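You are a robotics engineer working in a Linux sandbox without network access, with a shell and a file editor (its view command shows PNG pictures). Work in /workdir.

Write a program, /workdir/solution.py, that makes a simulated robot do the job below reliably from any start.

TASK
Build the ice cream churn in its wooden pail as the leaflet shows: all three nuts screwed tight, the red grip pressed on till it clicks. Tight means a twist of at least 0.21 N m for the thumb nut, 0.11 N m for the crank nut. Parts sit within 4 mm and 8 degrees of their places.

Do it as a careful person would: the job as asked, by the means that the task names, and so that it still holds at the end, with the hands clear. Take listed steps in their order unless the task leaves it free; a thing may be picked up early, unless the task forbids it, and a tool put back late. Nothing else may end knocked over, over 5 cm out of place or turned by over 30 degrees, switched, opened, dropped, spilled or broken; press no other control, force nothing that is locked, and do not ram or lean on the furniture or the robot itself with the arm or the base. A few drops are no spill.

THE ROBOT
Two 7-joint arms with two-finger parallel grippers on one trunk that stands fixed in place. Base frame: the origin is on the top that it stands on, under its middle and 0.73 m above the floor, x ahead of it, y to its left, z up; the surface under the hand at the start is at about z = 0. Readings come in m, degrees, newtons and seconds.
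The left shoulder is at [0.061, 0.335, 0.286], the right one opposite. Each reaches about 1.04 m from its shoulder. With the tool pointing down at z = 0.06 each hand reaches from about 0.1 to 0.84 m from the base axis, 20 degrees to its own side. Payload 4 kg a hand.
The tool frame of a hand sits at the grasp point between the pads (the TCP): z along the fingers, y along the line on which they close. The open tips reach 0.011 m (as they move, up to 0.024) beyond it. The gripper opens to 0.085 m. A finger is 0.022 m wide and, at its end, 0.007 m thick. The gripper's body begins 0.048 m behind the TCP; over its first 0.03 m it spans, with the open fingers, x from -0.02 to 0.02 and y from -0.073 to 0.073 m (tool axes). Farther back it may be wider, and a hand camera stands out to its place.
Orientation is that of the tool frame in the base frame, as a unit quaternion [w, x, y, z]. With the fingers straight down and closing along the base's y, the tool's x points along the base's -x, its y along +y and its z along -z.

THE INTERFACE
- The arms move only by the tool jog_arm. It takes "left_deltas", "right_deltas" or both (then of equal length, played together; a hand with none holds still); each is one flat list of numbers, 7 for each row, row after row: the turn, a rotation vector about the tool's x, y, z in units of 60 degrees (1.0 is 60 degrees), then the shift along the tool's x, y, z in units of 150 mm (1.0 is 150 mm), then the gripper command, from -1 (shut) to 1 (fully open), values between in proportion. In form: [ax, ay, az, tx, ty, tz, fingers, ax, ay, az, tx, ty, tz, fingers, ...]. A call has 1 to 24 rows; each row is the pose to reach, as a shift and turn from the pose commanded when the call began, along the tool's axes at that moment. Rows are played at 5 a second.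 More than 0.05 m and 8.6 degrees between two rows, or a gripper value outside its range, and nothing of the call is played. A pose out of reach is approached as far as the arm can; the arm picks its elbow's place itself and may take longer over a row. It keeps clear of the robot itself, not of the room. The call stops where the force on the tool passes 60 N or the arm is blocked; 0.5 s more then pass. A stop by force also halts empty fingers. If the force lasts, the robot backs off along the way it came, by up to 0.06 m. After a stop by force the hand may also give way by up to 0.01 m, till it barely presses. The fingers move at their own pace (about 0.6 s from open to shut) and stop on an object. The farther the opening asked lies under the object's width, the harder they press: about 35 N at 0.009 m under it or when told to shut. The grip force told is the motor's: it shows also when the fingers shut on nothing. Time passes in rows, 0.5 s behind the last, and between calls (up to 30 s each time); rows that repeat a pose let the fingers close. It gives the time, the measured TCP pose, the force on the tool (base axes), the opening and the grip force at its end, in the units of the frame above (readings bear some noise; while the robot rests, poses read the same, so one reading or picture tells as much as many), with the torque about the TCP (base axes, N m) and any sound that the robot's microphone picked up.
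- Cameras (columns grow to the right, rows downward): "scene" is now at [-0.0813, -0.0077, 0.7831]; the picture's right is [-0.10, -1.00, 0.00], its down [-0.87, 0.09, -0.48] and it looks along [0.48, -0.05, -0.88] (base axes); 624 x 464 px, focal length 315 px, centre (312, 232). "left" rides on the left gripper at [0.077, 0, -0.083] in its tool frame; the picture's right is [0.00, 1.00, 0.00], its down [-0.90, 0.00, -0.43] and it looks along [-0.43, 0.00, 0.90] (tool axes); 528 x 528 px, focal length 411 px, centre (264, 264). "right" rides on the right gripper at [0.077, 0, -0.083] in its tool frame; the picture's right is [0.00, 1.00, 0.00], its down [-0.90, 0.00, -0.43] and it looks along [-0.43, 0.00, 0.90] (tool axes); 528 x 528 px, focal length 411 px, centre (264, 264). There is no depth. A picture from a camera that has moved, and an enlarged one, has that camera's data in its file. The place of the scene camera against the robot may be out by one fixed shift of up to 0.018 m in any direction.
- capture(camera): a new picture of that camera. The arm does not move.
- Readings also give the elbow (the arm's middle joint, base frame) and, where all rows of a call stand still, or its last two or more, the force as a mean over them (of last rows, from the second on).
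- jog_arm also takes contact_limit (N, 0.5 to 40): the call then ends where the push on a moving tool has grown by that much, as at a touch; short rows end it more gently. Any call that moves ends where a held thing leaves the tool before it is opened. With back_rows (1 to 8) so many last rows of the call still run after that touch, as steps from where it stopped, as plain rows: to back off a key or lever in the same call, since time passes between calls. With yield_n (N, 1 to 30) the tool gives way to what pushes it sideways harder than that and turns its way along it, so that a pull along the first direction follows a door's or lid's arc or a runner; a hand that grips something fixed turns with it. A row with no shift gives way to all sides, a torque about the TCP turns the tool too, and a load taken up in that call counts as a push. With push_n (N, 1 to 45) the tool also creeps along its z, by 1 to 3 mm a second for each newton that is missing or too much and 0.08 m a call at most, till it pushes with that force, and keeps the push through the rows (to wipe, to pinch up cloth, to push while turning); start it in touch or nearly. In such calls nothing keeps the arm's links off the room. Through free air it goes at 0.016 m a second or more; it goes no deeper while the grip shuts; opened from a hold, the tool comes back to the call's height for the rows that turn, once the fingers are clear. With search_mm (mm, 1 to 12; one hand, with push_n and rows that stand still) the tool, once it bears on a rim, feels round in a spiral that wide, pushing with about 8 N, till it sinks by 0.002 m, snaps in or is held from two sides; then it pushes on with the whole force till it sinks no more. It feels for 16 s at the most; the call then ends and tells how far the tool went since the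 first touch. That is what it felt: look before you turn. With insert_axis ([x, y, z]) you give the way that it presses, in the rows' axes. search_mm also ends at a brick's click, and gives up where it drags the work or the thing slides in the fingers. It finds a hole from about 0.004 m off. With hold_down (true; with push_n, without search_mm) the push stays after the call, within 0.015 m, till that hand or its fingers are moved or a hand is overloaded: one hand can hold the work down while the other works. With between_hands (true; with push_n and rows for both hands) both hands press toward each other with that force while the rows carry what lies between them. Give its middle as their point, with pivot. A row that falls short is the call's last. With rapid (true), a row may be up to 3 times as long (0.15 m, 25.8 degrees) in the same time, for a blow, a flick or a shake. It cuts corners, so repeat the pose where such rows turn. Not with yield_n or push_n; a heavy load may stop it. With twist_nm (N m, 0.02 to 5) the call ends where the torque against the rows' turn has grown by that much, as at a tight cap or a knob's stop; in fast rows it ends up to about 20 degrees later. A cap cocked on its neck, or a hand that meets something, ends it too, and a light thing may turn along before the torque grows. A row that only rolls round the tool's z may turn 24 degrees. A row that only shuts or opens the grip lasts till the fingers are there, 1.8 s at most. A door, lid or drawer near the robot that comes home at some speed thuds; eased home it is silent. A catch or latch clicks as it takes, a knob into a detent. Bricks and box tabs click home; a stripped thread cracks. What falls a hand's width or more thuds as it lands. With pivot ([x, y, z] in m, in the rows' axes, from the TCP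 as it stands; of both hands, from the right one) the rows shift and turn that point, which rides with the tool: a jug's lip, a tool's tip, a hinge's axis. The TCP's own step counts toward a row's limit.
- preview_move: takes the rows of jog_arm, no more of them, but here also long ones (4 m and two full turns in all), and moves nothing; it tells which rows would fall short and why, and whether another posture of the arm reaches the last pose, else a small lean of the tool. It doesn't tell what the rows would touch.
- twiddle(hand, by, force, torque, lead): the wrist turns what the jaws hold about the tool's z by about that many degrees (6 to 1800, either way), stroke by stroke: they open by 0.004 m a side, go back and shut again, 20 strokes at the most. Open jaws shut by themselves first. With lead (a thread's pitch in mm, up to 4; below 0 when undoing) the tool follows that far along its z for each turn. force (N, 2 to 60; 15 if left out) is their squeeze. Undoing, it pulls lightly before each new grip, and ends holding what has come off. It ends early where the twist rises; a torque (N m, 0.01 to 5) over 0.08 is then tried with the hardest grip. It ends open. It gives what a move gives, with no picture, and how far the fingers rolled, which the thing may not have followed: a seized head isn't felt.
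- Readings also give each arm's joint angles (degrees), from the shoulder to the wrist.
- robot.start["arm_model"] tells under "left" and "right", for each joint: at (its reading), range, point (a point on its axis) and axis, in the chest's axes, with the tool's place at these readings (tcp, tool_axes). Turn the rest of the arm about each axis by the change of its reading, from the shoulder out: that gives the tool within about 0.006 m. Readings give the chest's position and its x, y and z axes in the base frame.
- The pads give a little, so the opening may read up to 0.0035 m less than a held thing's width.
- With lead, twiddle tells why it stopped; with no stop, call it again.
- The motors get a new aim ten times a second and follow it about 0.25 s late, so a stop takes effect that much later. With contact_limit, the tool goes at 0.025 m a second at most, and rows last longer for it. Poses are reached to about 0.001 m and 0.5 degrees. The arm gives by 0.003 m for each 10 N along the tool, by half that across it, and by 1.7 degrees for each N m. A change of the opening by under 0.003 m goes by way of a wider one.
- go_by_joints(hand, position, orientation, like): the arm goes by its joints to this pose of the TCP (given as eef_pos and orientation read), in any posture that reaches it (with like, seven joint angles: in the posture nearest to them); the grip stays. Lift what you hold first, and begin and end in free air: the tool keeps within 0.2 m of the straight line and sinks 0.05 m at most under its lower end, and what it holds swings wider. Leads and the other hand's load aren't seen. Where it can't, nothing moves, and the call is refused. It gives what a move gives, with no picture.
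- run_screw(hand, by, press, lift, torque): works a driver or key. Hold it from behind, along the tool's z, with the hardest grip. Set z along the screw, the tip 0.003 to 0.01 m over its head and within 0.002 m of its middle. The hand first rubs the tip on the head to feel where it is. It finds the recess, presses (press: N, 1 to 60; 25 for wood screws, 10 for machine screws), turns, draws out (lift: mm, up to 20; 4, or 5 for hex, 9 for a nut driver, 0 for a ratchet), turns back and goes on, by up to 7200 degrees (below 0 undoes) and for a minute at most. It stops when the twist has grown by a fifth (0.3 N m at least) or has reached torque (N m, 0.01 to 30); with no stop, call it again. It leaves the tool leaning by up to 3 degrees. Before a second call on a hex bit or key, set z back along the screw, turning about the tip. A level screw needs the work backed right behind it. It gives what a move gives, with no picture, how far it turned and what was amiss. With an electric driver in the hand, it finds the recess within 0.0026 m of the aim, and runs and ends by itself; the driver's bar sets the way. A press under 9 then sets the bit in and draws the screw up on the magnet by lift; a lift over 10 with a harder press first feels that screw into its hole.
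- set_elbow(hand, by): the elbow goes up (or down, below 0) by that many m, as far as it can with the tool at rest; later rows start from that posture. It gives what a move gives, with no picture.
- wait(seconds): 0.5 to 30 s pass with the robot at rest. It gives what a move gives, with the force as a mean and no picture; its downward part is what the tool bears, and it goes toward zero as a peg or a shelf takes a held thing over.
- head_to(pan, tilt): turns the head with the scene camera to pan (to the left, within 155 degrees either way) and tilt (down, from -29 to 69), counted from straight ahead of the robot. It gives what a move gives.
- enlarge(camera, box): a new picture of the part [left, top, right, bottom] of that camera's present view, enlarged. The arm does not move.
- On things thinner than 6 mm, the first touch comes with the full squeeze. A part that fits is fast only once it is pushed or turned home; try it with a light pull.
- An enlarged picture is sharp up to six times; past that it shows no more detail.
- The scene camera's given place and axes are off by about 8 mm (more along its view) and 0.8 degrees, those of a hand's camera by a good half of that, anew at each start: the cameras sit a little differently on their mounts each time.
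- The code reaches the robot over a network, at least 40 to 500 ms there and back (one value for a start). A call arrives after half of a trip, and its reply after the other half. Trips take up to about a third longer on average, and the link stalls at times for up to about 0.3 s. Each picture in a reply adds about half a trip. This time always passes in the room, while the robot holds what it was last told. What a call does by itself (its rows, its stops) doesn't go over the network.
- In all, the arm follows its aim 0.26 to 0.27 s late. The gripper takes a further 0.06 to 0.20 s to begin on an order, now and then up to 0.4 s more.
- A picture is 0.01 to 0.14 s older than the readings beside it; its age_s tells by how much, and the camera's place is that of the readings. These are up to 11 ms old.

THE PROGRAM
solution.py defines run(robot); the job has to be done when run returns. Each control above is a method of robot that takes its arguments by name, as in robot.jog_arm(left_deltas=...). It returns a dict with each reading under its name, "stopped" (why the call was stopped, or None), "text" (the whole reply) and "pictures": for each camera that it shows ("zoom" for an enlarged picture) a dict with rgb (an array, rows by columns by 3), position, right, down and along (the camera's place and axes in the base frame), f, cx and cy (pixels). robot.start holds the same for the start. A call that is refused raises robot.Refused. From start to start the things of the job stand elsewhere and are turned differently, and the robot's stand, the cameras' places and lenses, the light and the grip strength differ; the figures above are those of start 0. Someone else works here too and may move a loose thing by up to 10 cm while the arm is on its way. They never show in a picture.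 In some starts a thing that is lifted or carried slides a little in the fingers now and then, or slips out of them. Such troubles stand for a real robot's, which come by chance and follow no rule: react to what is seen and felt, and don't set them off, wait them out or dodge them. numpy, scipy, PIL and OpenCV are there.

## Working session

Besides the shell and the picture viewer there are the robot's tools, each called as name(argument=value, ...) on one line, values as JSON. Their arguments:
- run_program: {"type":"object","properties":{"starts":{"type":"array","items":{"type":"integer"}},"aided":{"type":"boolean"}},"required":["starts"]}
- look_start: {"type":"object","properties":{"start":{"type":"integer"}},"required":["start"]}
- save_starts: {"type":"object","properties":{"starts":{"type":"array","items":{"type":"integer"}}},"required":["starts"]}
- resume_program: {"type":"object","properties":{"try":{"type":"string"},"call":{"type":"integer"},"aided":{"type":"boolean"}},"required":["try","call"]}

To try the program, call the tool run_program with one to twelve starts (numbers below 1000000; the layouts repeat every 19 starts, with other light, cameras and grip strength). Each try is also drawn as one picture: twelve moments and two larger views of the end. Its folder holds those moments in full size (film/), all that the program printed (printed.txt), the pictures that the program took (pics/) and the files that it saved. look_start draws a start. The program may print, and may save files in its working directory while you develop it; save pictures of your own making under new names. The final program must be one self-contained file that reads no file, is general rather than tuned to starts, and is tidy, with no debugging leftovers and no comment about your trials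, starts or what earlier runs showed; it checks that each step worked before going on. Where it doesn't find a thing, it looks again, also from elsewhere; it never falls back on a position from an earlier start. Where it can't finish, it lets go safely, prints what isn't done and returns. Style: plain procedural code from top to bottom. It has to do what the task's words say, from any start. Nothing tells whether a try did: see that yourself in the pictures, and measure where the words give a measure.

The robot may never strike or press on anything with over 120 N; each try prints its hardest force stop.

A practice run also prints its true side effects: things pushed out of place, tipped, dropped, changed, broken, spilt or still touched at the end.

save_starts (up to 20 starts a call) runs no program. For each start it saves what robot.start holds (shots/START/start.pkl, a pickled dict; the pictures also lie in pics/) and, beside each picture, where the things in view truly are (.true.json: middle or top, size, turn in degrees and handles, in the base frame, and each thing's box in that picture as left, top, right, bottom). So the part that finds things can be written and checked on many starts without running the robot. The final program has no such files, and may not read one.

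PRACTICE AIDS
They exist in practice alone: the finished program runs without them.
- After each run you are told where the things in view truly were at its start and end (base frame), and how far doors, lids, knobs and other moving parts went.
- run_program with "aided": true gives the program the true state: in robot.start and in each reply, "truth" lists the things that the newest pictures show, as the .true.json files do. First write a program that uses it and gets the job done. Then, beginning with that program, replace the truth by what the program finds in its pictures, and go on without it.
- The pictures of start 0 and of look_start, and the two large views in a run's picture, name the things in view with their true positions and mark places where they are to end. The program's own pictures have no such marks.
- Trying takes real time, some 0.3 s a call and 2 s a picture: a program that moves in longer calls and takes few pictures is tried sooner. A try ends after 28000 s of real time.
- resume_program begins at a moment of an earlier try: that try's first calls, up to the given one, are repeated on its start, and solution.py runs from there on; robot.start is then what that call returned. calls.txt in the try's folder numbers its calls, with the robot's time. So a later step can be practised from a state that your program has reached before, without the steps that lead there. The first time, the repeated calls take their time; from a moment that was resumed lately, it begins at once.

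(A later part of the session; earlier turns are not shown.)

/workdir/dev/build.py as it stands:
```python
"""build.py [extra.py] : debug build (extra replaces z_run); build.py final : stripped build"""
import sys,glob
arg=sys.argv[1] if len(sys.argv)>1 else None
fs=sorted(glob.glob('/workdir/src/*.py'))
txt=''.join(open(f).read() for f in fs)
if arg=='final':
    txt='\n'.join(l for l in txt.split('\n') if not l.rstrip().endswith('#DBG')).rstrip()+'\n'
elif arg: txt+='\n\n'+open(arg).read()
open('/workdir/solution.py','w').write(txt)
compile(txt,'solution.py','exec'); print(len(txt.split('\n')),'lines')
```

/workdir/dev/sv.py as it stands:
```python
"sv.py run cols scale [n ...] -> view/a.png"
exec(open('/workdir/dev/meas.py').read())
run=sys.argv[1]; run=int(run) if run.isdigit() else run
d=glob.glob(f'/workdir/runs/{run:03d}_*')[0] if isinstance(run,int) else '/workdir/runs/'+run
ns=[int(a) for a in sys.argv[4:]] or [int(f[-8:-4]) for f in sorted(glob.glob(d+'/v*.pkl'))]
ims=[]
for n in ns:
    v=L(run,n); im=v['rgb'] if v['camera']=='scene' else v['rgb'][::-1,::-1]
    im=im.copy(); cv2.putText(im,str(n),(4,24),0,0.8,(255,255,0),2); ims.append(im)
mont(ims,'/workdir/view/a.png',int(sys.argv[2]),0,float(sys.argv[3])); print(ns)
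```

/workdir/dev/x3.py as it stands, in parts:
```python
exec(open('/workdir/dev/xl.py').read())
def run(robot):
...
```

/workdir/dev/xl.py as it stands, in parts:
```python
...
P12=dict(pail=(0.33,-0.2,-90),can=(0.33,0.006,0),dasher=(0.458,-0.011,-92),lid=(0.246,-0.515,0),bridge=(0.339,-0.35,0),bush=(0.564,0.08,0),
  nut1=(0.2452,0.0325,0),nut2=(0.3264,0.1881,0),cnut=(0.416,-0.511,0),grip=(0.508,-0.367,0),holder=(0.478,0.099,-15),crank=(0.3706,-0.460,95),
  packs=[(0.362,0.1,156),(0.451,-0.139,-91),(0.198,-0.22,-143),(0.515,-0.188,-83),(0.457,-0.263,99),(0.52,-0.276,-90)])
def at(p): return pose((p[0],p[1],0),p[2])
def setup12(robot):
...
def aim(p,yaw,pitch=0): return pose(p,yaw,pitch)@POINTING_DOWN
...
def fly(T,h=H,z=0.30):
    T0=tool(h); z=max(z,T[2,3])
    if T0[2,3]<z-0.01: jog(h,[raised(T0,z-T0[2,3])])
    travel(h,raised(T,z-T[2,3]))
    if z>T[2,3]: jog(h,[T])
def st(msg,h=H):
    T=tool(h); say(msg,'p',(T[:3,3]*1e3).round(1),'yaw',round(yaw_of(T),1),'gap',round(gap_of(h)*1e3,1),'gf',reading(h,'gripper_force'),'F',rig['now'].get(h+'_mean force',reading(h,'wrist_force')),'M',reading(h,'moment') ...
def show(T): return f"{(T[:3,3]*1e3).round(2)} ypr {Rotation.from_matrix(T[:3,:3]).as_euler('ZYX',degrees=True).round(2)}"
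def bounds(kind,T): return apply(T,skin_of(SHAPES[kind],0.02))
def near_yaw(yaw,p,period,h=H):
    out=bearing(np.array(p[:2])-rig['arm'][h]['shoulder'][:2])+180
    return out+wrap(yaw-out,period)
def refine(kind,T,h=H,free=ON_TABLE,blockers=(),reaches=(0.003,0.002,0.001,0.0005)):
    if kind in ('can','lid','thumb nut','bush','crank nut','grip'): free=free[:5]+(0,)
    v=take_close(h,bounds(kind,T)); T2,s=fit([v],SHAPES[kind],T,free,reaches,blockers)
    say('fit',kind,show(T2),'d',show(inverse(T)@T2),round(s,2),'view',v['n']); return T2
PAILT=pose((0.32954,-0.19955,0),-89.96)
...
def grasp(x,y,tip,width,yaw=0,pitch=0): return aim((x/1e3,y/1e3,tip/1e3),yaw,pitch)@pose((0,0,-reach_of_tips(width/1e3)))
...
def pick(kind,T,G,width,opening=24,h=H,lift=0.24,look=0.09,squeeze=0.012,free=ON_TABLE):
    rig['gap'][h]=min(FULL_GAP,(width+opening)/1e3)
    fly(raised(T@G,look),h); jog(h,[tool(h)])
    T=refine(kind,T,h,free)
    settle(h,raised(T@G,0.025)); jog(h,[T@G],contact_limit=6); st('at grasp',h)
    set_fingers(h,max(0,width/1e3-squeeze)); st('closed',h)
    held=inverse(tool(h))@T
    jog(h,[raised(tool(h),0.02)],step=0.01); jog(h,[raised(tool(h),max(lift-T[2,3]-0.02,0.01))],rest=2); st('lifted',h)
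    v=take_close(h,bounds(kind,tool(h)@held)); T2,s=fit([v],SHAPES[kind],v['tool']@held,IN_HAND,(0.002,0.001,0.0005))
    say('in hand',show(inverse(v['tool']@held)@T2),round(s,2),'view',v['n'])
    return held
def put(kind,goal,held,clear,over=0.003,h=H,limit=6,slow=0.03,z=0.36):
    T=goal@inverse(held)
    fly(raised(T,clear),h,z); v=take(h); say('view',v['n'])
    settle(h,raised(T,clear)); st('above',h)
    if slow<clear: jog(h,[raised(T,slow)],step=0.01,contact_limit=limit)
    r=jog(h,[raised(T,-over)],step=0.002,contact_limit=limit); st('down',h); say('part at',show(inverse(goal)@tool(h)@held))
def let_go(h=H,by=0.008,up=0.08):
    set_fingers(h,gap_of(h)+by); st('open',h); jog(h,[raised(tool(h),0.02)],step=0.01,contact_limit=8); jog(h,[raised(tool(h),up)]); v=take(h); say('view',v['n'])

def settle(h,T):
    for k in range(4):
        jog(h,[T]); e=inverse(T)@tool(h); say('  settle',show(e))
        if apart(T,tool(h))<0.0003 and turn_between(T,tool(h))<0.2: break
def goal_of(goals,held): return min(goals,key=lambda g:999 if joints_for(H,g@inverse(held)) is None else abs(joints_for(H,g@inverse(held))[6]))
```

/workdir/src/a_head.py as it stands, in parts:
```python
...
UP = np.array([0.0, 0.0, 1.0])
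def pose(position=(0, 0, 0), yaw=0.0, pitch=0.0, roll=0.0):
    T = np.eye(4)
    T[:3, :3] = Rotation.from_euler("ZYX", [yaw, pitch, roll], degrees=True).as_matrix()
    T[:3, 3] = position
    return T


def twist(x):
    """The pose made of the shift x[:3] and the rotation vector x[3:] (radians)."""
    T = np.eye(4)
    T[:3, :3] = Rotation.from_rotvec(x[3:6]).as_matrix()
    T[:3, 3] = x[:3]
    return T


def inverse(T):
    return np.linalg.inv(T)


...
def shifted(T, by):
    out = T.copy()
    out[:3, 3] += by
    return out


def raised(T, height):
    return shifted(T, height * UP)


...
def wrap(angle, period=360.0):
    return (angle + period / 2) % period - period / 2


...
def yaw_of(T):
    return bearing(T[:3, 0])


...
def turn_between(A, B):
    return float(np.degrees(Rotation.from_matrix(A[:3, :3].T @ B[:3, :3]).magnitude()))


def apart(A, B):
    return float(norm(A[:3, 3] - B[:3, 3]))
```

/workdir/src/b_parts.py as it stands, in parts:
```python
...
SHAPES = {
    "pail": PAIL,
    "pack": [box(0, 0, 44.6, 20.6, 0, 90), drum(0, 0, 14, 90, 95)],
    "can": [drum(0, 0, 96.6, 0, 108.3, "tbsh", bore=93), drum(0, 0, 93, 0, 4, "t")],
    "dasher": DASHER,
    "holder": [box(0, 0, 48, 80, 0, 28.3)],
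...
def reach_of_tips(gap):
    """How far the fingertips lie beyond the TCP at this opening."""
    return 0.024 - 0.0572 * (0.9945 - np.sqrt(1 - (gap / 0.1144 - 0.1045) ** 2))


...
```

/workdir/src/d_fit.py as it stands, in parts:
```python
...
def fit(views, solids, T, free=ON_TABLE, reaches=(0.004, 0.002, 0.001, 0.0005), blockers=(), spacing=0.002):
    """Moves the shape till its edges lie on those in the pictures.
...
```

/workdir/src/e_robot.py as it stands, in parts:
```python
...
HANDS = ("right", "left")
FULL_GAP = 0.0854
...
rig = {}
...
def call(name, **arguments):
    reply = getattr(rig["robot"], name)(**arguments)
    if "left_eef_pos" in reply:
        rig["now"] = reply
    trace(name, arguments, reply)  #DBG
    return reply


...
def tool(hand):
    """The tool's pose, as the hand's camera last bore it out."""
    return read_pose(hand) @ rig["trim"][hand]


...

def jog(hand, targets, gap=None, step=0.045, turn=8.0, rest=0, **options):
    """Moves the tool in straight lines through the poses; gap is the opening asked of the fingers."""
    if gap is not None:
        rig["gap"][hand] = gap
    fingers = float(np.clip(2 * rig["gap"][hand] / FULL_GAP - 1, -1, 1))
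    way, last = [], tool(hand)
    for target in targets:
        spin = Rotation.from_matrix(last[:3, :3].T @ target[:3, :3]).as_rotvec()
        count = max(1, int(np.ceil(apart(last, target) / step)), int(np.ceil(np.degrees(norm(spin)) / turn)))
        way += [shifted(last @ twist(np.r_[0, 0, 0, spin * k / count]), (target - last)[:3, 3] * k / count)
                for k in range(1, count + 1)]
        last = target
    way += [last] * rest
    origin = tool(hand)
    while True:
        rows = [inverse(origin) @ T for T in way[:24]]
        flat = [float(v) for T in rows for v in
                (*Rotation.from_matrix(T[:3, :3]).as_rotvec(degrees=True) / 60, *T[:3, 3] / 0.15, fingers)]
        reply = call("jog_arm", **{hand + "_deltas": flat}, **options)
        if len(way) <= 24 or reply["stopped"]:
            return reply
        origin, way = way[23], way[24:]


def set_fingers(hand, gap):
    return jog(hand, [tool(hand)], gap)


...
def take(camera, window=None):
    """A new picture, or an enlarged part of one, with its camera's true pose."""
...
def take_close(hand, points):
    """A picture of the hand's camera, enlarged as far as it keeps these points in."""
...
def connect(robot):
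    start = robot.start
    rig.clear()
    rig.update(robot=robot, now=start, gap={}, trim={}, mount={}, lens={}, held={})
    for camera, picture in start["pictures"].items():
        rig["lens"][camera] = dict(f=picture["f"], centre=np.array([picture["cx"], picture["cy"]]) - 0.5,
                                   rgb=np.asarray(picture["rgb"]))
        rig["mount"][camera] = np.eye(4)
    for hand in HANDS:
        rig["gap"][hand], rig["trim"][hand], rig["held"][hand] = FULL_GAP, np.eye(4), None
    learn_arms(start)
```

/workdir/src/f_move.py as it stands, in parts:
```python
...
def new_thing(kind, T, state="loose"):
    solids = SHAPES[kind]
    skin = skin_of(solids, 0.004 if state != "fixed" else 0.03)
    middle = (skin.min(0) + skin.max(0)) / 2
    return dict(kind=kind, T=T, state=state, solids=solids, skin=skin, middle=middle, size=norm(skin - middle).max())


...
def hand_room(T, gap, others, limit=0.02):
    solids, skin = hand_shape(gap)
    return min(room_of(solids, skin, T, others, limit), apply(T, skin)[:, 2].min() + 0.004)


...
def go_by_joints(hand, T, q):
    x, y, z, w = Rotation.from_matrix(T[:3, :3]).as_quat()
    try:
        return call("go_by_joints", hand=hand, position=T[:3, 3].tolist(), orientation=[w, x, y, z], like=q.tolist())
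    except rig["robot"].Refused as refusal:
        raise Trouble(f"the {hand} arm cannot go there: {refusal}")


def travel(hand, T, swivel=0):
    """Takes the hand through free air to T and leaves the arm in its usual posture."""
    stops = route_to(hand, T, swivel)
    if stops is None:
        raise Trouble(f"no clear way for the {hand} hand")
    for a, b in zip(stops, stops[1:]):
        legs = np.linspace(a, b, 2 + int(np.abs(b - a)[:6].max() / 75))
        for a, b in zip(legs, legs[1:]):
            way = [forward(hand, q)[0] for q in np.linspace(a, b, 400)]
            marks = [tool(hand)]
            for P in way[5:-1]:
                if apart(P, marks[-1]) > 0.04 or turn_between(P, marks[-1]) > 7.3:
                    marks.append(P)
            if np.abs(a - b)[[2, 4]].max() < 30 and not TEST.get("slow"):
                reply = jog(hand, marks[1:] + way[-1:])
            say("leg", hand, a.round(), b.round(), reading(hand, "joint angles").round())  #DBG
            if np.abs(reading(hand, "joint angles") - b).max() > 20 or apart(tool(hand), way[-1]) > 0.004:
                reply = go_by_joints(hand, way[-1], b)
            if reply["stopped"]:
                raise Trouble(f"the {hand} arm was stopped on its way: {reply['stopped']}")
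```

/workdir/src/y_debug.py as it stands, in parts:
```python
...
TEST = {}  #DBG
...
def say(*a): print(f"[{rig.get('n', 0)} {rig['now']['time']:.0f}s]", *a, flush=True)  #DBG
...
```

```bash
cd /workdir
python3 - <<'E'
s=open('src/e_robot.py').read()
old=s[s.index('def jog('):s.index('def set_fingers')]
new='''def blend(A, B, share):
    """The pose that share of the way from A to B."""
    spin = Rotation.from_matrix(A[:3, :3].T @ B[:3, :3]).as_rotvec()
    return shifted(A @ twist(np.r_[0, 0, 0, spin * share]), (B - A)[:3, 3] * share)


def aim_of(hand):
    """The pose that the arm is told to hold. Each move ends a little off it, so one reading counts in part."""
    told, seen = rig["aim"][hand], tool(hand)
    if told is None or apart(told, seen) > 0.002 or turn_between(told, seen) > 1:
        return seen
    return blend(told, seen, 0.4)


def jog(hand, targets, gap=None, step=0.045, turn=8.0, rest=0, **options):
    """Moves the tool in straight lines through the poses; gap is the opening asked of the fingers."""
    if gap is not None:
        rig["gap"][hand] = gap
    fingers = float(np.clip(2 * rig["gap"][hand] / FULL_GAP - 1, -1, 1))
    origin = last = aim_of(hand)
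    way = []
    for target in targets:
        count = max(1, int(np.ceil(apart(last, target) / step)), int(np.ceil(turn_between(last, target) / turn)))
        way += [blend(last, target, k / count) for k in range(1, count + 1)]
        last = target
    way += [last] * rest
    while True:
        rows = [inverse(origin) @ T for T in way[:24]]
        flat = [float(v) for T in rows for v in
                (*Rotation.from_matrix(T[:3, :3]).as_rotvec(degrees=True) / 60, *T[:3, 3] / 0.15, fingers)]
        reply = call("jog_arm", **{hand + "_deltas": np.round(flat, 6).tolist()}, **options)
        if len(way) <= 24 or reply["stopped"]:
            break
        origin, way = way[23], way[24:]
    if targets:
        rig["aim"][hand] = None if reply["stopped"] or "push_n" in options else last
    return reply


'''
s=s.replace(old,new).replace('return jog(hand, [tool(hand)], gap)','return jog(hand, [], gap, rest=1)')
s=s.replace('gap={}, trim={},','gap={}, aim=dict.fromkeys(HANDS), trim={},')
open('src/e_robot.py','w').write(s)
s=open('src/f_move.py').read()
s=s.replace('''    x, y, z, w = Rotation.from_matrix(T[:3, :3]).as_quat()
    try:''','''    x, y, z, w = Rotation.from_matrix(T[:3, :3]).as_quat()
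    rig["aim"][hand] = T
    try:''').replace(' and not TEST.get("slow")','')
open('src/f_move.py','w').write(s)
s=open('dev/xl.py').read()
s=s.replace("""    for k in range(4):
        jog(h,[T]); e=inverse(T)@tool(h); say('  settle',show(e))
        if apart(T,tool(h))<0.0003 and turn_between(T,tool(h))<0.2: break
""","""    jog(h,[T])
""").replace("jog(h,[tool(h)])","set_fingers(h,rig['gap'][h])")
s=s.replace("    rig['gap'][h]=min(FULL_GAP,(width+opening)/1e3)\n","    rig['gap'][h]=min(FULL_GAP,(width+opening)/1e3)\n    room=min(hand_room(raised(T@G,z),rig['gap'][h],[new_thing('pail',PAILT)]) for z in np.arange(0,0.2,0.02)); say('room',room); assert room>0.003\n")
open('dev/xl.py','w').write(s)
E
cat > dev/x2.py <<'E'
exec(open('/workdir/dev/xl.py').read())
def run(robot):
    setup12(robot); TEST['jpg']=0; take(H)
    T=at(P12['bridge']); G=grasp(60,0,2.5,38,yaw=180)
    held=pick('bridge',T,G,38,lift=0.25,opening=16)
    goal=goal_of([PAILT@pose((0,0,0.150),yaw=a) for a in (0,180)],held)
    put('bridge',goal,held,0.058,over=0.003,slow=0.035,z=0.30); let_go()
    say('BRIDGE DONE')
    T=at(P12['nut1']); G=grasp(0,0,5,29,yaw=near_yaw(0,T[:3,3],1))
    held=pick('thumb nut',T,G,29,lift=0.25)
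    goal=goal_of([PAILT@pose((0.101,0,0.165),yaw=a) for a in range(0,360,10)],held)
    put('thumb nut',goal,held,0.018,over=0.0,slow=0.018,z=0.30,limit=4)
    take(H)
    say('NUT ON')
    for k in range(3):
        r=call('twiddle',hand=H,by=720,lead=1.25,torque=0.3); st('tw'); take(H)
        say('part at',show(inverse(goal)@tool(H)@held))
        if r['stopped']: break
E
python3 dev/build.py dev/x2.py
```

```text
788 lines
```

resume_program(try="012_start12", call=273)

```text
start 12: the program crashed; ended at 440 s after 1 calls; force stops 0; side effects: none; picture: runs/014_start12/film.png
truly, at the start (base frame, m): churn pail middle [0.33, -0.2, 0.089], turned -90.0 degrees; freezer pack middle [0.362, 0.1, 0.048], turned 156.0 degrees; freezer pack middle [0.451, -0.139, 0.048], turned -91.0 degrees; freezer pack middle [0.198, -0.22, 0.048], turned -143.0 degrees; freezer pack middle [0.515, -0.188, 0.048], turned -83.0 degrees; freezer pack middle [0.457, -0.263, 0.048], turned 99.0 degrees; freezer pack middle [0.52, -0.276, 0.048], turned -90.0 degrees; scraper slat middle [0.483, 0.118, 0.054], turned -15.0 degrees; scraper slat middle [0.473, 0.08, 0.054], turned -15.0 degrees; churn can middle [0.33, 0.006, 0.054], turned 94.0 degrees; churn dasher middle [0.458, -0.011, 0.093], turned -92.0 degrees; can lid middle [0.246, -0.515, 0.014], turned -95.0 degrees; churn bridge middle [0.339, -0.35, 0.008], turned 0.0 degrees; bearing bush middle [0.564, 0.08, 0.01], turned 38.0 degrees; churn crank middle [0.368, -0.43, 0.023], turned 95.0 degrees; thumb nut middle [0.245, 0.032, 0.009], turned 97.0 degrees
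truly, at the end (base frame, m): churn pail middle [0.33, -0.2, 0.089], turned -90.0 degrees; freezer pack middle [0.297, -0.145, 0.06], turned -150.0 degrees; freezer pack middle [0.362, -0.257, 0.06], turned -149.0 degrees; freezer pack middle [0.198, -0.22, 0.048], turned -143.0 degrees; freezer pack middle [0.265, -0.199, 0.06], turned -90.0 degrees; freezer pack middle [0.396, -0.2, 0.06], turned 90.0 degrees; freezer pack middle [0.297, -0.256, 0.06], turned 150.0 degrees; churn can middle [0.329, -0.2, 0.066], turned 169.0 degrees; churn dasher middle [0.33, -0.199, 0.109], turned 90.0 degrees; can lid middle [0.33, -0.199, 0.126], turned 35.0 degrees; churn bridge middle [0.339, -0.35, 0.008], turned 0.0 degrees; bearing bush middle [0.564, 0.08, 0.01], turned 38.0 degrees; churn crank middle [0.368, -0.43, 0.023], turned 95.0 degrees; thumb nut middle [0.245, 0.032, 0.009], turned 97.0 degrees; thumb nut middle [0.327, 0.187, 0.009], turned 62.0 degrees; crank nut middle [0.417, -0.511, 0.012], turned -90.0 degrees
[1 440s] room 0.0029053511676470356
Traceback (most recent call last):
  File "solution.py", line 774, in run
    held=pick('bridge',T,G,38,lift=0.25,opening=16)
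  File "<string>", line 46, in pick
AssertionError
```

```bash
cd /workdir && sed -i 's/grasp(60,0,2.5,38/grasp(72,0,2.5,38/' dev/x2.py && python3 dev/build.py dev/x2.py
```

```text
788 lines
```

resume_program(try="012_start12", call=273)

```text
start 12: the program ran to its end; ended at 686 s after 48 calls; force stops 0; side effects: none; picture: runs/015_start12/film.png
truly, at the start (base frame, m): churn pail middle [0.33, -0.2, 0.089], turned -90.0 degrees; freezer pack middle [0.362, 0.1, 0.048], turned 156.0 degrees; freezer pack middle [0.451, -0.139, 0.048], turned -91.0 degrees; freezer pack middle [0.198, -0.22, 0.048], turned -143.0 degrees; freezer pack middle [0.515, -0.188, 0.048], turned -83.0 degrees; freezer pack middle [0.457, -0.263, 0.048], turned 99.0 degrees; freezer pack middle [0.52, -0.276, 0.048], turned -90.0 degrees; scraper slat middle [0.483, 0.118, 0.054], turned -15.0 degrees; scraper slat middle [0.473, 0.08, 0.054], turned -15.0 degrees; churn can middle [0.33, 0.006, 0.054], turned 94.0 degrees; churn dasher middle [0.458, -0.011, 0.093], turned -92.0 degrees; can lid middle [0.246, -0.515, 0.014], turned -95.0 degrees; churn bridge middle [0.339, -0.35, 0.008], turned 0.0 degrees; bearing bush middle [0.564, 0.08, 0.01], turned 38.0 degrees; churn crank middle [0.368, -0.43, 0.023], turned 95.0 degrees; thumb nut middle [0.245, 0.032, 0.009], turned 97.0 degrees
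truly, at the end (base frame, m): churn pail middle [0.33, -0.2, 0.089], turned -90.0 degrees; freezer pack middle [0.297, -0.145, 0.06], turned -150.0 degrees; freezer pack middle [0.362, -0.257, 0.06], turned -149.0 degrees; freezer pack middle [0.198, -0.22, 0.048], turned -143.0 degrees; freezer pack middle [0.265, -0.199, 0.06], turned -90.0 degrees; freezer pack middle [0.396, -0.2, 0.06], turned 90.0 degrees; freezer pack middle [0.297, -0.255, 0.06], turned 150.0 degrees; churn can middle [0.329, -0.2, 0.066], turned 169.0 degrees; churn dasher middle [0.33, -0.199, 0.109], turned 90.0 degrees; can lid middle [0.33, -0.199, 0.126], turned 35.0 degrees; churn bridge middle [0.329, -0.199, 0.158], turned 90.0 degrees; bearing bush middle [0.564, 0.08, 0.01], turned 38.0 degrees; churn crank middle [0.368, -0.43, 0.023], turned 95.0 degrees; thumb nut middle [0.33, -0.301, 0.174], turned 47.0 degrees; thumb nut middle [0.327, 0.187, 0.009], turned 62.0 degrees; crank nut middle [0.417, -0.511, 0.012], turned -90.0 degrees
[-0.1 -0.7 -2.2] M [0.21 0.03 0.01]
[19 470s] down p [ 329.1 -126.2  174.3] yaw 89.9 gap 38.2 gf 31.0 F [-0.6 -0.6  2.3] M [ 0.3  -0.05  0.04]
[19 470s] part at [ 0.44 -0.07 -0.18] ypr [-0.17  0.36  0.19]
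[20 472s] open p [ 328.8 -126.3  174.5] yaw 89.9 gap 46.7 gf 0.1 F [-0.16, 0.05, -0.48] M [-0.03 -0.01  0.01]
[23 475s] view 23
[23 475s] BRIDGE DONE
[23 475s] room 0.012169918315906584
[25 479s] leg right [ 19.   5. -19. 102.   2.  72.  51.] [63. 14. -0. 91.  0. 74.  0.] [66. 14.  4. 91. -1. 75.  1.]
[28 481s] fit thumb nut [244.7   32.25   0.  ] ypr [0. 0. 0.] d [-0.5  -0.25  0.  ] ypr [0. 0. 0.] 0.8 view 28
[30 485s] at grasp p [244.7  33.4  28.7] yaw 63.1 gap 52.4 gf 0.0 F [-0.6  0.  -0.7] M [0.   0.02 0.01]
[31 486s] closed p [244.7  33.3  28.5] yaw 63.1 gap 30.0 gf 31.3 F [0.08, -0.13, 0.18] M [-0.02  0.    0.03]
[33 490s] lifted p [243.2  32.3 279.4] yaw 63.1 gap 30.0 gf 30.5 F [-0.24, -0.2, 0.22] M [-0.02 -0.01 -0.02]
[34 490s] in hand [-0.27  0.54  0.29] ypr [0.   0.24 0.14] 0.9 view 34
[36 494s] leg right [64. 14.  2. 92. -0. 74.  1.] [  6.  -4.  -0. 111.  -0.  72.  -3.] [ 37.  -5.  29. 112.   2.  72.  -6.]
[39 498s] view 39
[40 499s] above p [ 330.5 -300.   211. ] yaw 3.2 gap 30.0 gf 30.8 F [ 0.5 -0.2 -0.7] M [ 0.   -0.01 -0.01]
[41 502s]    < jog_arm {'contact_limit': 4} stopped in row 7 (right hand): the force on the tool changed by as much as was asked; the commanded pose now lies on the row's line, as far along as the tool got
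[41 502s] down p [ 330.2 -300.8  200.8] yaw 3.2 gap 30.0 gf 30.8 F [ 0.3 -0.9  0.8] M [-0.08  0.02  0.02]
[41 502s] part at [ 0.37 -0.59  7.29] ypr [0.1  0.18 0.08]
[42 502s] NUT ON
[43 562s]    < twiddle {'hand': 'right', 'by': 720, 'lead': 1.25, 'torque': 0.3} fingers rolled: 720.0 | strokes: 6
[43 562s] tw p [ 329.1 -300.6  198.8] yaw 3.1 gap 44.9 gf 0.1 F [0.04, -0.07, 0.04] M [ 0.   -0.02  0.  ]
[44 562s] part at [-0.43 -1.39  4.82] ypr [ 0.05  0.24 -0.37]
[45 623s]    < twiddle {'hand': 'right', 'by': 720, 'lead': 1.25, 'torque': 0.3} fingers rolled: 720.0 | strokes: 6
[45 623s] tw p [ 329.2 -300.6  194.4] yaw 2.9 gap 44.9 gf 0.1 F [-0.13, 0.26, 0.03] M [ 0.   -0.03 -0.02]
[46 623s] part at [-0.56 -1.71  1.13] ypr [-0.15  1.15 -0.64]
[47 685s]    < twiddle {'hand': 'right', 'by': 720, 'lead': 1.25, 'torque': 0.3} fingers rolled: 720.0 | strokes: 6
[47 685s] tw p [ 329.6 -300.6  190.5] yaw 2.3 gap 45.1 gf 0.1 F [0.15, 0.15, 0.03] M [ 0.02 -0.01  0.03]
[48 685s] part at [-0.74 -1.85 -2.98] ypr [-0.96  1.58 -0.81]
```

```bash
cd /workdir && grep -v ' leg ' runs/015_start12/printed.txt | head -12 | cut -c1-200; python3 dev/sv.py 15 4 0.7; tail -3 runs/015_start12/calls.txt
```

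```text
[1 440s] room 0.009001149376289052
[6 448s] fit bridge [ 337.47 -348.77    0.  ] ypr [0.06 0.   0.  ] d [-1.53  1.23  0.  ] ypr [0.06 0.   0.  ] 0.99 view 6
[8 451s] at grasp p [ 410.1 -347.9   24.5] yaw -0.1 gap 53.5 gf 0.0 F [-0.2 -0.2  0.1] M [0.   0.01 0.  ]
[9 452s] closed p [ 410.2 -348.    24.9] yaw 0.1 gap 38.2 gf 31.0 F [0.1, -0.11, 0.18] M [-0.04  0.07 -0.06]
[11 456s] lifted p [ 409.7 -347.5  275.3] yaw -0.1 gap 38.2 gf 31.1 F [-0.48, -0.01, -1.88] M [ 0.  -0.2  0. ]
[12 456s] in hand [0.19 0.59 0.18] ypr [ 0.36 -0.48  0.21] 0.99 view 12
[16 462s] view 16
[17 463s] above p [ 328.9 -126.9  232.4] yaw 90.4 gap 38.2 gf 30.6 F [-0.1 -0.7 -2.2] M [0.21 0.03 0.01]
[19 470s] down p [ 329.1 -126.2  174.3] yaw 89.9 gap 38.2 gf 31.0 F [-0.6 -0.6  2.3] M [ 0.3  -0.05  0.04]
[19 470s] part at [ 0.44 -0.07 -0.18] ypr [-0.17  0.36  0.19]
[20 472s] open p [ 328.8 -126.3  174.5] yaw 89.9 gap 46.7 gf 0.1 F [-0.16, 0.05, -0.48] M [-0.03 -0.01  0.01]
[23 475s] view 23
[1, 6, 12, 16, 23, 28, 34, 39, 42, 44, 46, 48]
319 623.5 s capture
320 685.4 s twiddle
321 685.6 s capture
```

View /workdir/view/a.png

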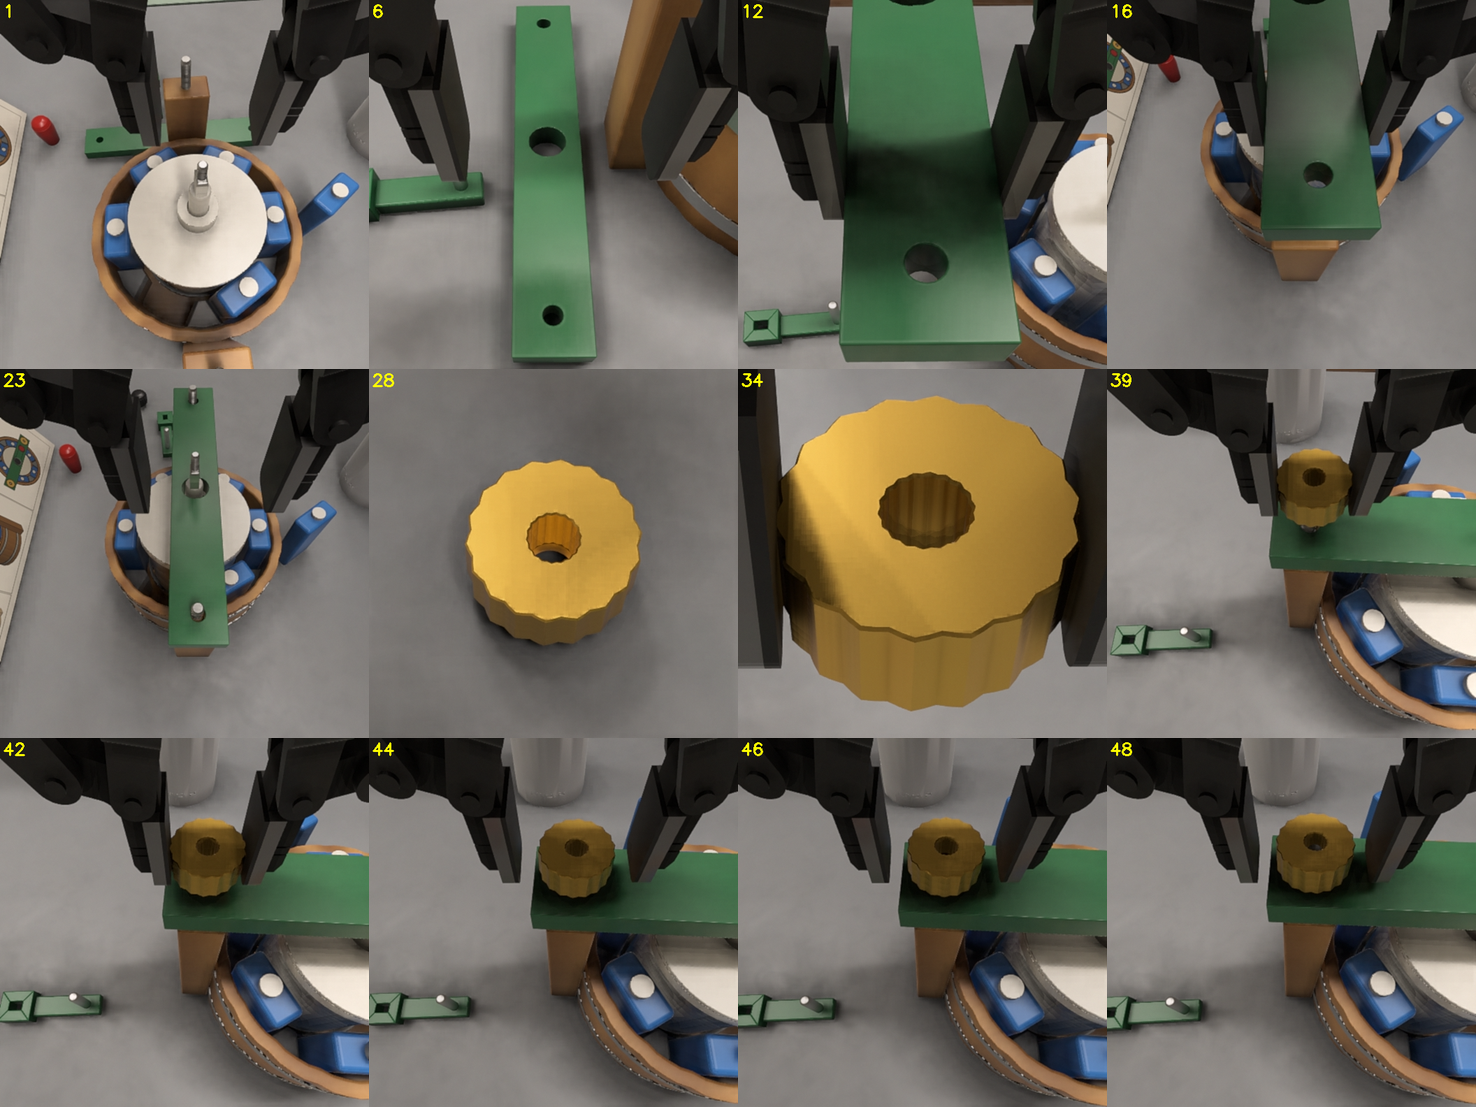

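```bash
cd /workdir && cat > dev/x2.py <<'E'
exec(open('/workdir/dev/xl.py').read())
def run(robot):
    setup12(robot); TEST['jpg']=0; take(H)
    goal=PAILT@pose((0.101,0,0.165))
    T,s=fit([take_close(H,bounds('thumb nut',goal))],SHAPES['thumb nut'],goal,(0.0005,0.0005,0.003,0,0,0),(0.002,0.001,0.0005)); say(show(inverse(goal)@T),s)
    jog(H,[aim(goal[:3,3]+UP*(0.005+reach_of_tips(0.03)),180)])
    for k in range(3):
        r=call('twiddle',hand=H,by=360,lead=1.25,torque=0.3); st('tw'); print({k:v for k,v in r.items() if not k.startswith(('left','right','chest','head','text'))})
        T,s=fit([take_close(H,bounds('thumb nut',goal))],SHAPES['thumb nut'],goal,(0.0005,0.0005,0.003,0,0,0),(0.002,0.001,0.0005)); say(show(inverse(goal)@T),s)
        if r['stopped']: break
E
python3 dev/build.py dev/x2.py
```

```text
780 lines
```

resume_program(try="015_start12", call=320)

```text
start 12: the program ran to its end; ended at 697 s after 5 calls; force stops 0; side effects: none; picture: runs/016_start12/film.png
truly, at the start (base frame, m): churn pail middle [0.33, -0.2, 0.089], turned -90.0 degrees; freezer pack middle [0.362, 0.1, 0.048], turned 156.0 degrees; freezer pack middle [0.451, -0.139, 0.048], turned -91.0 degrees; freezer pack middle [0.198, -0.22, 0.048], turned -143.0 degrees; freezer pack middle [0.515, -0.188, 0.048], turned -83.0 degrees; freezer pack middle [0.457, -0.263, 0.048], turned 99.0 degrees; freezer pack middle [0.52, -0.276, 0.048], turned -90.0 degrees; scraper slat middle [0.483, 0.118, 0.054], turned -15.0 degrees; scraper slat middle [0.473, 0.08, 0.054], turned -15.0 degrees; churn can middle [0.33, 0.006, 0.054], turned 94.0 degrees; churn dasher middle [0.458, -0.011, 0.093], turned -92.0 degrees; can lid middle [0.246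, -0.515, 0.014], turned -95.0 degrees; churn bridge middle [0.339, -0.35, 0.008], turned 0.0 degrees; bearing bush middle [0.564, 0.08, 0.01], turned 38.0 degrees; churn crank middle [0.368, -0.43, 0.023], turned 95.0 degrees; thumb nut middle [0.245, 0.032, 0.009], turned 97.0 degrees
truly, at the end (base frame, m): churn pail middle [0.329, -0.2, 0.089], turned -90.0 degrees; freezer pack middle [0.297, -0.145, 0.06], turned -150.0 degrees; freezer pack middle [0.361, -0.257, 0.06], turned -150.0 degrees; freezer pack middle [0.198, -0.22, 0.048], turned -143.0 degrees; freezer pack middle [0.265, -0.199, 0.06], turned -90.0 degrees; freezer pack middle [0.396, -0.2, 0.06], turned 90.0 degrees; freezer pack middle [0.297, -0.255, 0.06], turned 150.0 degrees; churn can middle [0.329, -0.2, 0.066], turned 169.0 degrees; churn dasher middle [0.33, -0.199, 0.109], turned 90.0 degrees; can lid middle [0.33, -0.199, 0.126], turned 35.0 degrees; churn bridge middle [0.33, -0.2, 0.158], turned 90.0 degrees; bearing bush middle [0.564, 0.08, 0.01], turned 38.0 degrees; churn crank middle [0.368, -0.43, 0.023], turned 95.0 degrees; thumb nut middle [0.329, -0.301, 0.174], turned 14.0 degrees; thumb nut middle [0.327, 0.187, 0.009], turned 62.0 degrees; crank nut middle [0.417, -0.511, 0.012], turned -90.0 degrees
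[2 682s] [-0.3  -0.1   1.39] ypr [0. 0. 0.] 0.8575045888403396
[4 696s]    < twiddle {'hand': 'right', 'by': 360, 'lead': 1.25, 'torque': 0.3} fingers rolled: 21.0 | strokes: 2 | stopped: the twist at the wrist rose to the torque asked for
[4 696s] tw p [ 329.2 -300.6  193.7] yaw -30.8 gap 44.4 gf 0.1 F [-0.06, -0.14, 0.08] M [ 0.   -0.01  0.02]
{'stopped': 'the twist at the wrist rose to the torque asked for', 'time': 696.1, 'fingers rolled': 21.0, 'strokes': 2, 'pictures': {}}
[5 696s] [ 0.02 -0.18  1.43] ypr [0. 0. 0.] 0.9431183871186746
```

```bash
cd /workdir && cat > dev/x2.py <<'E'
exec(open('/workdir/dev/xl.py').read())
def run(robot):
    setup12(robot); TEST['jpg']=0; take(H)
    jog(H,[raised(tool(H),0.1)])
    T=at(P12['bush']); G=grasp(0,0,13.7,30,yaw=near_yaw(0,T[:3,3],1))
    held=pick('bush',T,G,30,lift=0.25)
    C=pose((0.3298,-0.1994,0),-89.96)
    goal=goal_of([C@pose((0,0,0.1523),yaw=a) for a in range(0,360,10) if abs(wrap(yaw_of(pose(yaw=a)@G)-90,180))<6],held)
    put('bush',goal,held,0.056,over=0.002,slow=0.035,z=0.30); let_go(up=0.05)
    v=take_close(H,C[:3,3]+np.array(list(itertools.product((-0.02,0.02),(-0.02,0.02),(0.165,0.205)))))
    D,s=fit([v],SHAPES['dasher'][:4],C@pose((0,0,0.016)),(0.002,0.002,0,0,0,0.2),(0.002,0.001,0.0005),[(SHAPES['bush'],goal),(SHAPES['bridge'],C@pose((0,0,0.15)))],0.0007); say('dasher',show(D),s,v['n'])
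    say('BUSH DONE')
    T=at(P12['crank']); G=grasp(0,0,3,26,yaw=180)
    held=pick('crank',T,G,26,lift=0.25,free=(0.02,0.02,0,0,0,0.2))
    goal=goal_of([D@pose((0,0,0.1553),yaw=a) for a in (0,180)],held)
    put('crank',goal,held,0.036,over=0.002,slow=0.02,z=0.30); let_go()
    say('CRANK DONE',show(goal))
    T=at(P12['cnut']); G=grasp(0,0,5,27.5,yaw=near_yaw(0,T[:3,3],1))
    held=pick('crank nut',T,G,27.5,lift=0.25)
    goal=goal_of([D@pose((0,0,0.1708),yaw=a) for a in range(0,360,10)],held)
    put('crank nut',goal,held,0.02,over=0.0,slow=0.02,z=0.30,limit=4)
    take(H)
    say('NUT ON')
    for k in range(2):
        r=call('twiddle',hand=H,by=240,lead=1.0,torque=0.16); st('tw'); take(H)
        say('part at',show(inverse(goal)@tool(H)@held))
        if r['stopped']: break
E
python3 dev/build.py dev/x2.py
```

```text
797 lines
```

resume_program(try="016_start12", call=324)

```text
start 12: the program ran to its end; ended at 833 s after 69 calls; force stops 0; side effects: none; picture: runs/017_start12/film.png
truly, at the start (base frame, m): churn pail middle [0.33, -0.2, 0.089], turned -90.0 degrees; freezer pack middle [0.362, 0.1, 0.048], turned 156.0 degrees; freezer pack middle [0.451, -0.139, 0.048], turned -91.0 degrees; freezer pack middle [0.198, -0.22, 0.048], turned -143.0 degrees; freezer pack middle [0.515, -0.188, 0.048], turned -83.0 degrees; freezer pack middle [0.457, -0.263, 0.048], turned 99.0 degrees; freezer pack middle [0.52, -0.276, 0.048], turned -90.0 degrees; scraper slat middle [0.483, 0.118, 0.054], turned -15.0 degrees; scraper slat middle [0.473, 0.08, 0.054], turned -15.0 degrees; churn can middle [0.33, 0.006, 0.054], turned 94.0 degrees; churn dasher middle [0.458, -0.011, 0.093], turned -92.0 degrees; can lid middle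 [0.246, -0.515, 0.014], turned -95.0 degrees; churn bridge middle [0.339, -0.35, 0.008], turned 0.0 degrees; bearing bush middle [0.564, 0.08, 0.01], turned 38.0 degrees; churn crank middle [0.368, -0.43, 0.023], turned 95.0 degrees; thumb nut middle [0.245, 0.032, 0.009], turned 97.0 degrees
truly, at the end (base frame, m): churn pail middle [0.33, -0.2, 0.089], turned -90.0 degrees; freezer pack middle [0.297, -0.145, 0.06], turned -150.0 degrees; freezer pack middle [0.361, -0.257, 0.06], turned -150.0 degrees; freezer pack middle [0.198, -0.22, 0.048], turned -143.0 degrees; freezer pack middle [0.265, -0.199, 0.06], turned -90.0 degrees; freezer pack middle [0.396, -0.2, 0.06], turned 90.0 degrees; freezer pack middle [0.297, -0.255, 0.06], turned 150.0 degrees; churn can middle [0.329, -0.2, 0.066], turned 169.0 degrees; can lid middle [0.33, -0.199, 0.126], turned 35.0 degrees; churn bridge middle [0.33, -0.2, 0.158], turned 90.0 degrees; bearing bush middle [0.329, -0.199, 0.163], turned -6.0 degrees; churn crank middle [0.357, -0.214, 0.194], turned -28.0 degrees; thumb nut middle [0.329, -0.301, 0.174], turned 14.0 degrees; thumb nut middle [0.327, 0.187, 0.009], turned 62.0 degrees; crank nut middle [0.329, -0.199, 0.205], turned -153.0 degrees; crank grip middle [0.508, -0.365, 0.023], turned 61.0 degrees
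1  0.  ]
[44 762s]    < jog_arm {'contact_limit': 6} stopped in row 12 (right hand): the force on the tool changed by as much as was asked; the commanded pose now lies on the row's line, as far along as the tool got
[44 762s] down p [ 330.2 -198.5  198.6] yaw 87.3 gap 25.8 gf 30.9 F [-0.5  0.1  0. ] M [-0.01 -0.01  0.01]
[44 762s] part at [-0.32 -0.2   1.38] ypr [-0.09 -0.04 -0.25]
[45 763s] open p [ 330.2 -198.5  198.5] yaw 87.3 gap 34.1 gf 0.1 F [-0.17, 0.02, -0.12] M [0.01 0.02 0.  ]
[48 766s] view 48
[48 766s] CRANK DONE [ 330.22 -198.28  171.3 ] ypr [87.51  0.    0.  ]
[48 766s] room 0.011904145483458545
[49 771s] leg right [ 13.   0. -13. 108.   0.  72.  62.] [-27.  13.  -0.  93.   0.  74.  -0.] [-13.  14.  18.  92.  -4.  75.   4.]
[52 773s] fit crank nut [ 416.42 -509.89    0.  ] ypr [0. 0. 0.] d [-0.18  0.31  0.  ] ypr [0. 0. 0.] 0.78 view 52
[54 777s] at grasp p [ 416.1 -510.5   29.1] yaw -27.1 gap 51.4 gf 0.0 F [ 0.  -0.4 -1.2] M [-0.02  0.04  0.  ]
[55 778s] closed p [ 416.2 -510.5   29. ] yaw -27.1 gap 28.0 gf 31.0 F [-0.1, -0.03, -0.31] M [ 0.01 -0.02 -0.02]
[57 782s] lifted p [ 414.8 -510.5  279.8] yaw -27.1 gap 28.0 gf 30.7 F [-0.28, -0.11, 0.44] M [ 0.04  0.03 -0.03]
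[58 782s] in hand [-0.52 -0.23 -0.53] ypr [ 0.   -0.29 -0.16] 0.85 view 58
[60 786s] leg right [-14.  13.  17.  93.  -4.  74.   4.] [ 26.   0.  -0. 108.   0.  72.   4.] [ 16.   0. -10. 108.   0.  72.   4.]
[62 787s] view 62
[63 789s] above p [ 331.7 -197.6  236.6] yaw 30.8 gap 28.0 gf 30.8 F [0.2 0.2 0.4] M [ 0.   -0.04 -0.01]
[64 791s]    < jog_arm {'contact_limit': 4} stopped in row 6 (right hand): the force on the tool changed by as much as was asked; the commanded pose now lies on the row's line, as far along as the tool got
[64 791s] down p [ 331.  -198.   228.9] yaw 30.8 gap 28.0 gf 30.6 F [-0.8 -1.1  0.5] M [0.   0.01 0.02]
[64 791s] part at [ 0.87  0.11 13.13] ypr [ 0.38 -0.06 -0.05]
[65 791s] NUT ON
[66 811s]    < twiddle {'hand': 'right', 'by': 240, 'lead': 1.0, 'torque': 0.16} fingers rolled: 240.0 | strokes: 3
[66 811s] tw p [ 330.5 -198.8  228.3] yaw -29.6 gap 41.8 gf 0.1 F [-0.07, 0.03, -0.09] M [0.   0.01 0.  ]
[67 811s] part at [ 0.54 -0.21 12.42] ypr [-59.92   0.03  -0.07]
[68 832s]    < twiddle {'hand': 'right', 'by': 240, 'lead': 1.0, 'torque': 0.16} fingers rolled: 240.0 | strokes: 3
[68 832s] tw p [ 329.1 -197.4  227.4] yaw -89.5 gap 41.8 gf 0.1 F [-0.14, -0.09, 0.04] M [ 0.02 -0.04 -0.02]
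[69 832s] part at [ 0.    1.32 11.8 ] ypr [-119.87   -0.25   -0.55]
```

```bash
cd /workdir && grep -v ' leg \|view [0-9]*$' runs/017_start12/printed.txt | head -24 | cut -c1-200; grep 'fit\|dasher\|in hand' runs/017_start12/printed.txt | cut -c1-200; python3 dev/sv.py 17 4 0.7; tail -6 runs/017_start12/calls.txt
```

```text
[2 698s] room 0.02
[9 708s] at grasp p [562.3  79.7  36.6] yaw 38.9 gap 53.2 gf 0.0 F [ 0.3 -0.3  0.1] M [-0.03 -0.03  0.03]
[10 710s] closed p [562.4  79.8  37.4] yaw 38.9 gap 30.0 gf 31.3 F [0.09, -0.01, 0.24] M [-0.01  0.04  0.  ]
[12 714s] lifted p [561.8  79.5 286.6] yaw 38.9 gap 30.0 gf 31.1 F [-0.07, -0.05, 0.15] M [ 0.01 -0.04  0.02]
[19 723s] above p [ 329.2 -199.5  246.1] yaw -1.1 gap 30.0 gf 30.8 F [ 0.5  0.  -0.5] M [0. 0. 0.]
[21 730s]    < jog_arm {'contact_limit': 6} stopped in row 19 (right hand): the force on the tool changed by as much as was asked; the commanded pose now lies on the row's line, as far along as the to
[21 730s] down p [ 328.8 -198.9  190.3] yaw -1.1 gap 30.0 gf 30.7 F [-0.3 -0.1  0.2] M [-0.01  0.05  0.01]
[21 730s] part at [-0.43  0.28  0.6 ] ypr [-0.11 -0.02 -0.  ]
[22 731s] open p [ 328.8 -198.9  190.3] yaw -1.1 gap 37.9 gf 0.2 F [-0.09, -0.04, 0.04] M [0.02 0.01 0.  ]
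[26 734s] dasher [ 330.22 -198.28   16.  ] ypr [-92.49   0.     0.  ] 0.9271422624588013 26
[26 734s] BUSH DONE
[26 734s] room 0.00982303443666262
[33 746s] at grasp p [ 369.9 -459.6   25.7] yaw 94.3 gap 49.7 gf 0.0 F [ 0.6 -0.2  0.6] M [ 0.    0.02 -0.04]
[34 747s] closed p [ 370.  -459.6   25.9] yaw 94.3 gap 25.8 gf 30.5 F [-0.07, -0.3, 0.07] M [ 0.01  0.03 -0.04]
[36 751s] lifted p [ 369.2 -459.2  274.9] yaw 94.3 gap 25.8 gf 31.0 F [-0.29, 0.3, 0.31] M [-0.06  0.02 -0.01]
[42 757s] above p [ 330.9 -198.3  233.7] yaw 87.5 gap 25.8 gf 30.0 F [ 0.   0.1 -0.8] M [-0.03 -0.01  0.  ]
[44 762s]    < jog_arm {'contact_limit': 6} stopped in row 12 (right hand): the force on the tool changed by as much as was asked; the commanded pose now lies on the row's line, as far along as the to
[44 762s] down p [ 330.2 -198.5  198.6] yaw 87.3 gap 25.8 gf 30.9 F [-0.5  0.1  0. ] M [-0.01 -0.01  0.01]
[44 762s] part at [-0.32 -0.2   1.38] ypr [-0.09 -0.04 -0.25]
[45 763s] open p [ 330.2 -198.5  198.5] yaw 87.3 gap 34.1 gf 0.1 F [-0.17, 0.02, -0.12] M [0.01 0.02 0.  ]
[48 766s] CRANK DONE [ 330.22 -198.28  171.3 ] ypr [87.51  0.    0.  ]
[48 766s] room 0.011904145483458545
[54 777s] at grasp p [ 416.1 -510.5   29.1] yaw -27.1 gap 51.4 gf 0.0 F [ 0.  -0.4 -1.2] M [-0.02  0.04  0.  ]
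[55 778s] closed p [ 416.2 -510.5   29. ] yaw -27.1 gap 28.0 gf 31.0 F [-0.1, -0.03, -0.31] M [ 0.01 -0.02 -0.02]
[7 705s] fit bush [563.    80.32   0.  ] ypr [0. 0. 0.] d [-1.    0.32  0.  ] ypr [0. 0. 0.] 0.69 view 7
[13 714s] in hand [0.01 0.31 0.63] ypr [ 0.   -0.1   0.05] 0.9 view 13
[26 734s] dasher [ 330.22 -198.28   16.  ] ypr [-92.49   0.     0.  ] 0.9271422624588013 26
[31 742s] fit crank [ 370.11 -459.71    0.  ] ypr [94.41  0.    0.  ] d [0.34 0.47 0.  ] ypr [-0.59  0.    0.  ] 0.72 view 31
[37 751s] in hand [ 0.13  0.31 -0.06] ypr [ 0.37  0.2  -0.21] 0.97 view 37
[52 773s] fit crank nut [ 416.42 -509.89    0.  ] ypr [0. 0. 0.] d [-0.18  0.31  0.  ] ypr [0. 0. 0.] 0.78 view 52
[58 782s] in hand [-0.52 -0.23 -0.53] ypr [ 0.   -0.29 -0.16] 0.85 view 58
[1, 7, 13, 18, 25, 26, 31, 37, 41, 48, 52, 58, 62, 65, 67, 69]
388 790.7 s jog_arm
389 791.0 s capture
390 811.3 s twiddle
391 811.6 s capture
392 832.3 s twiddle
393 832.5 s capture
```

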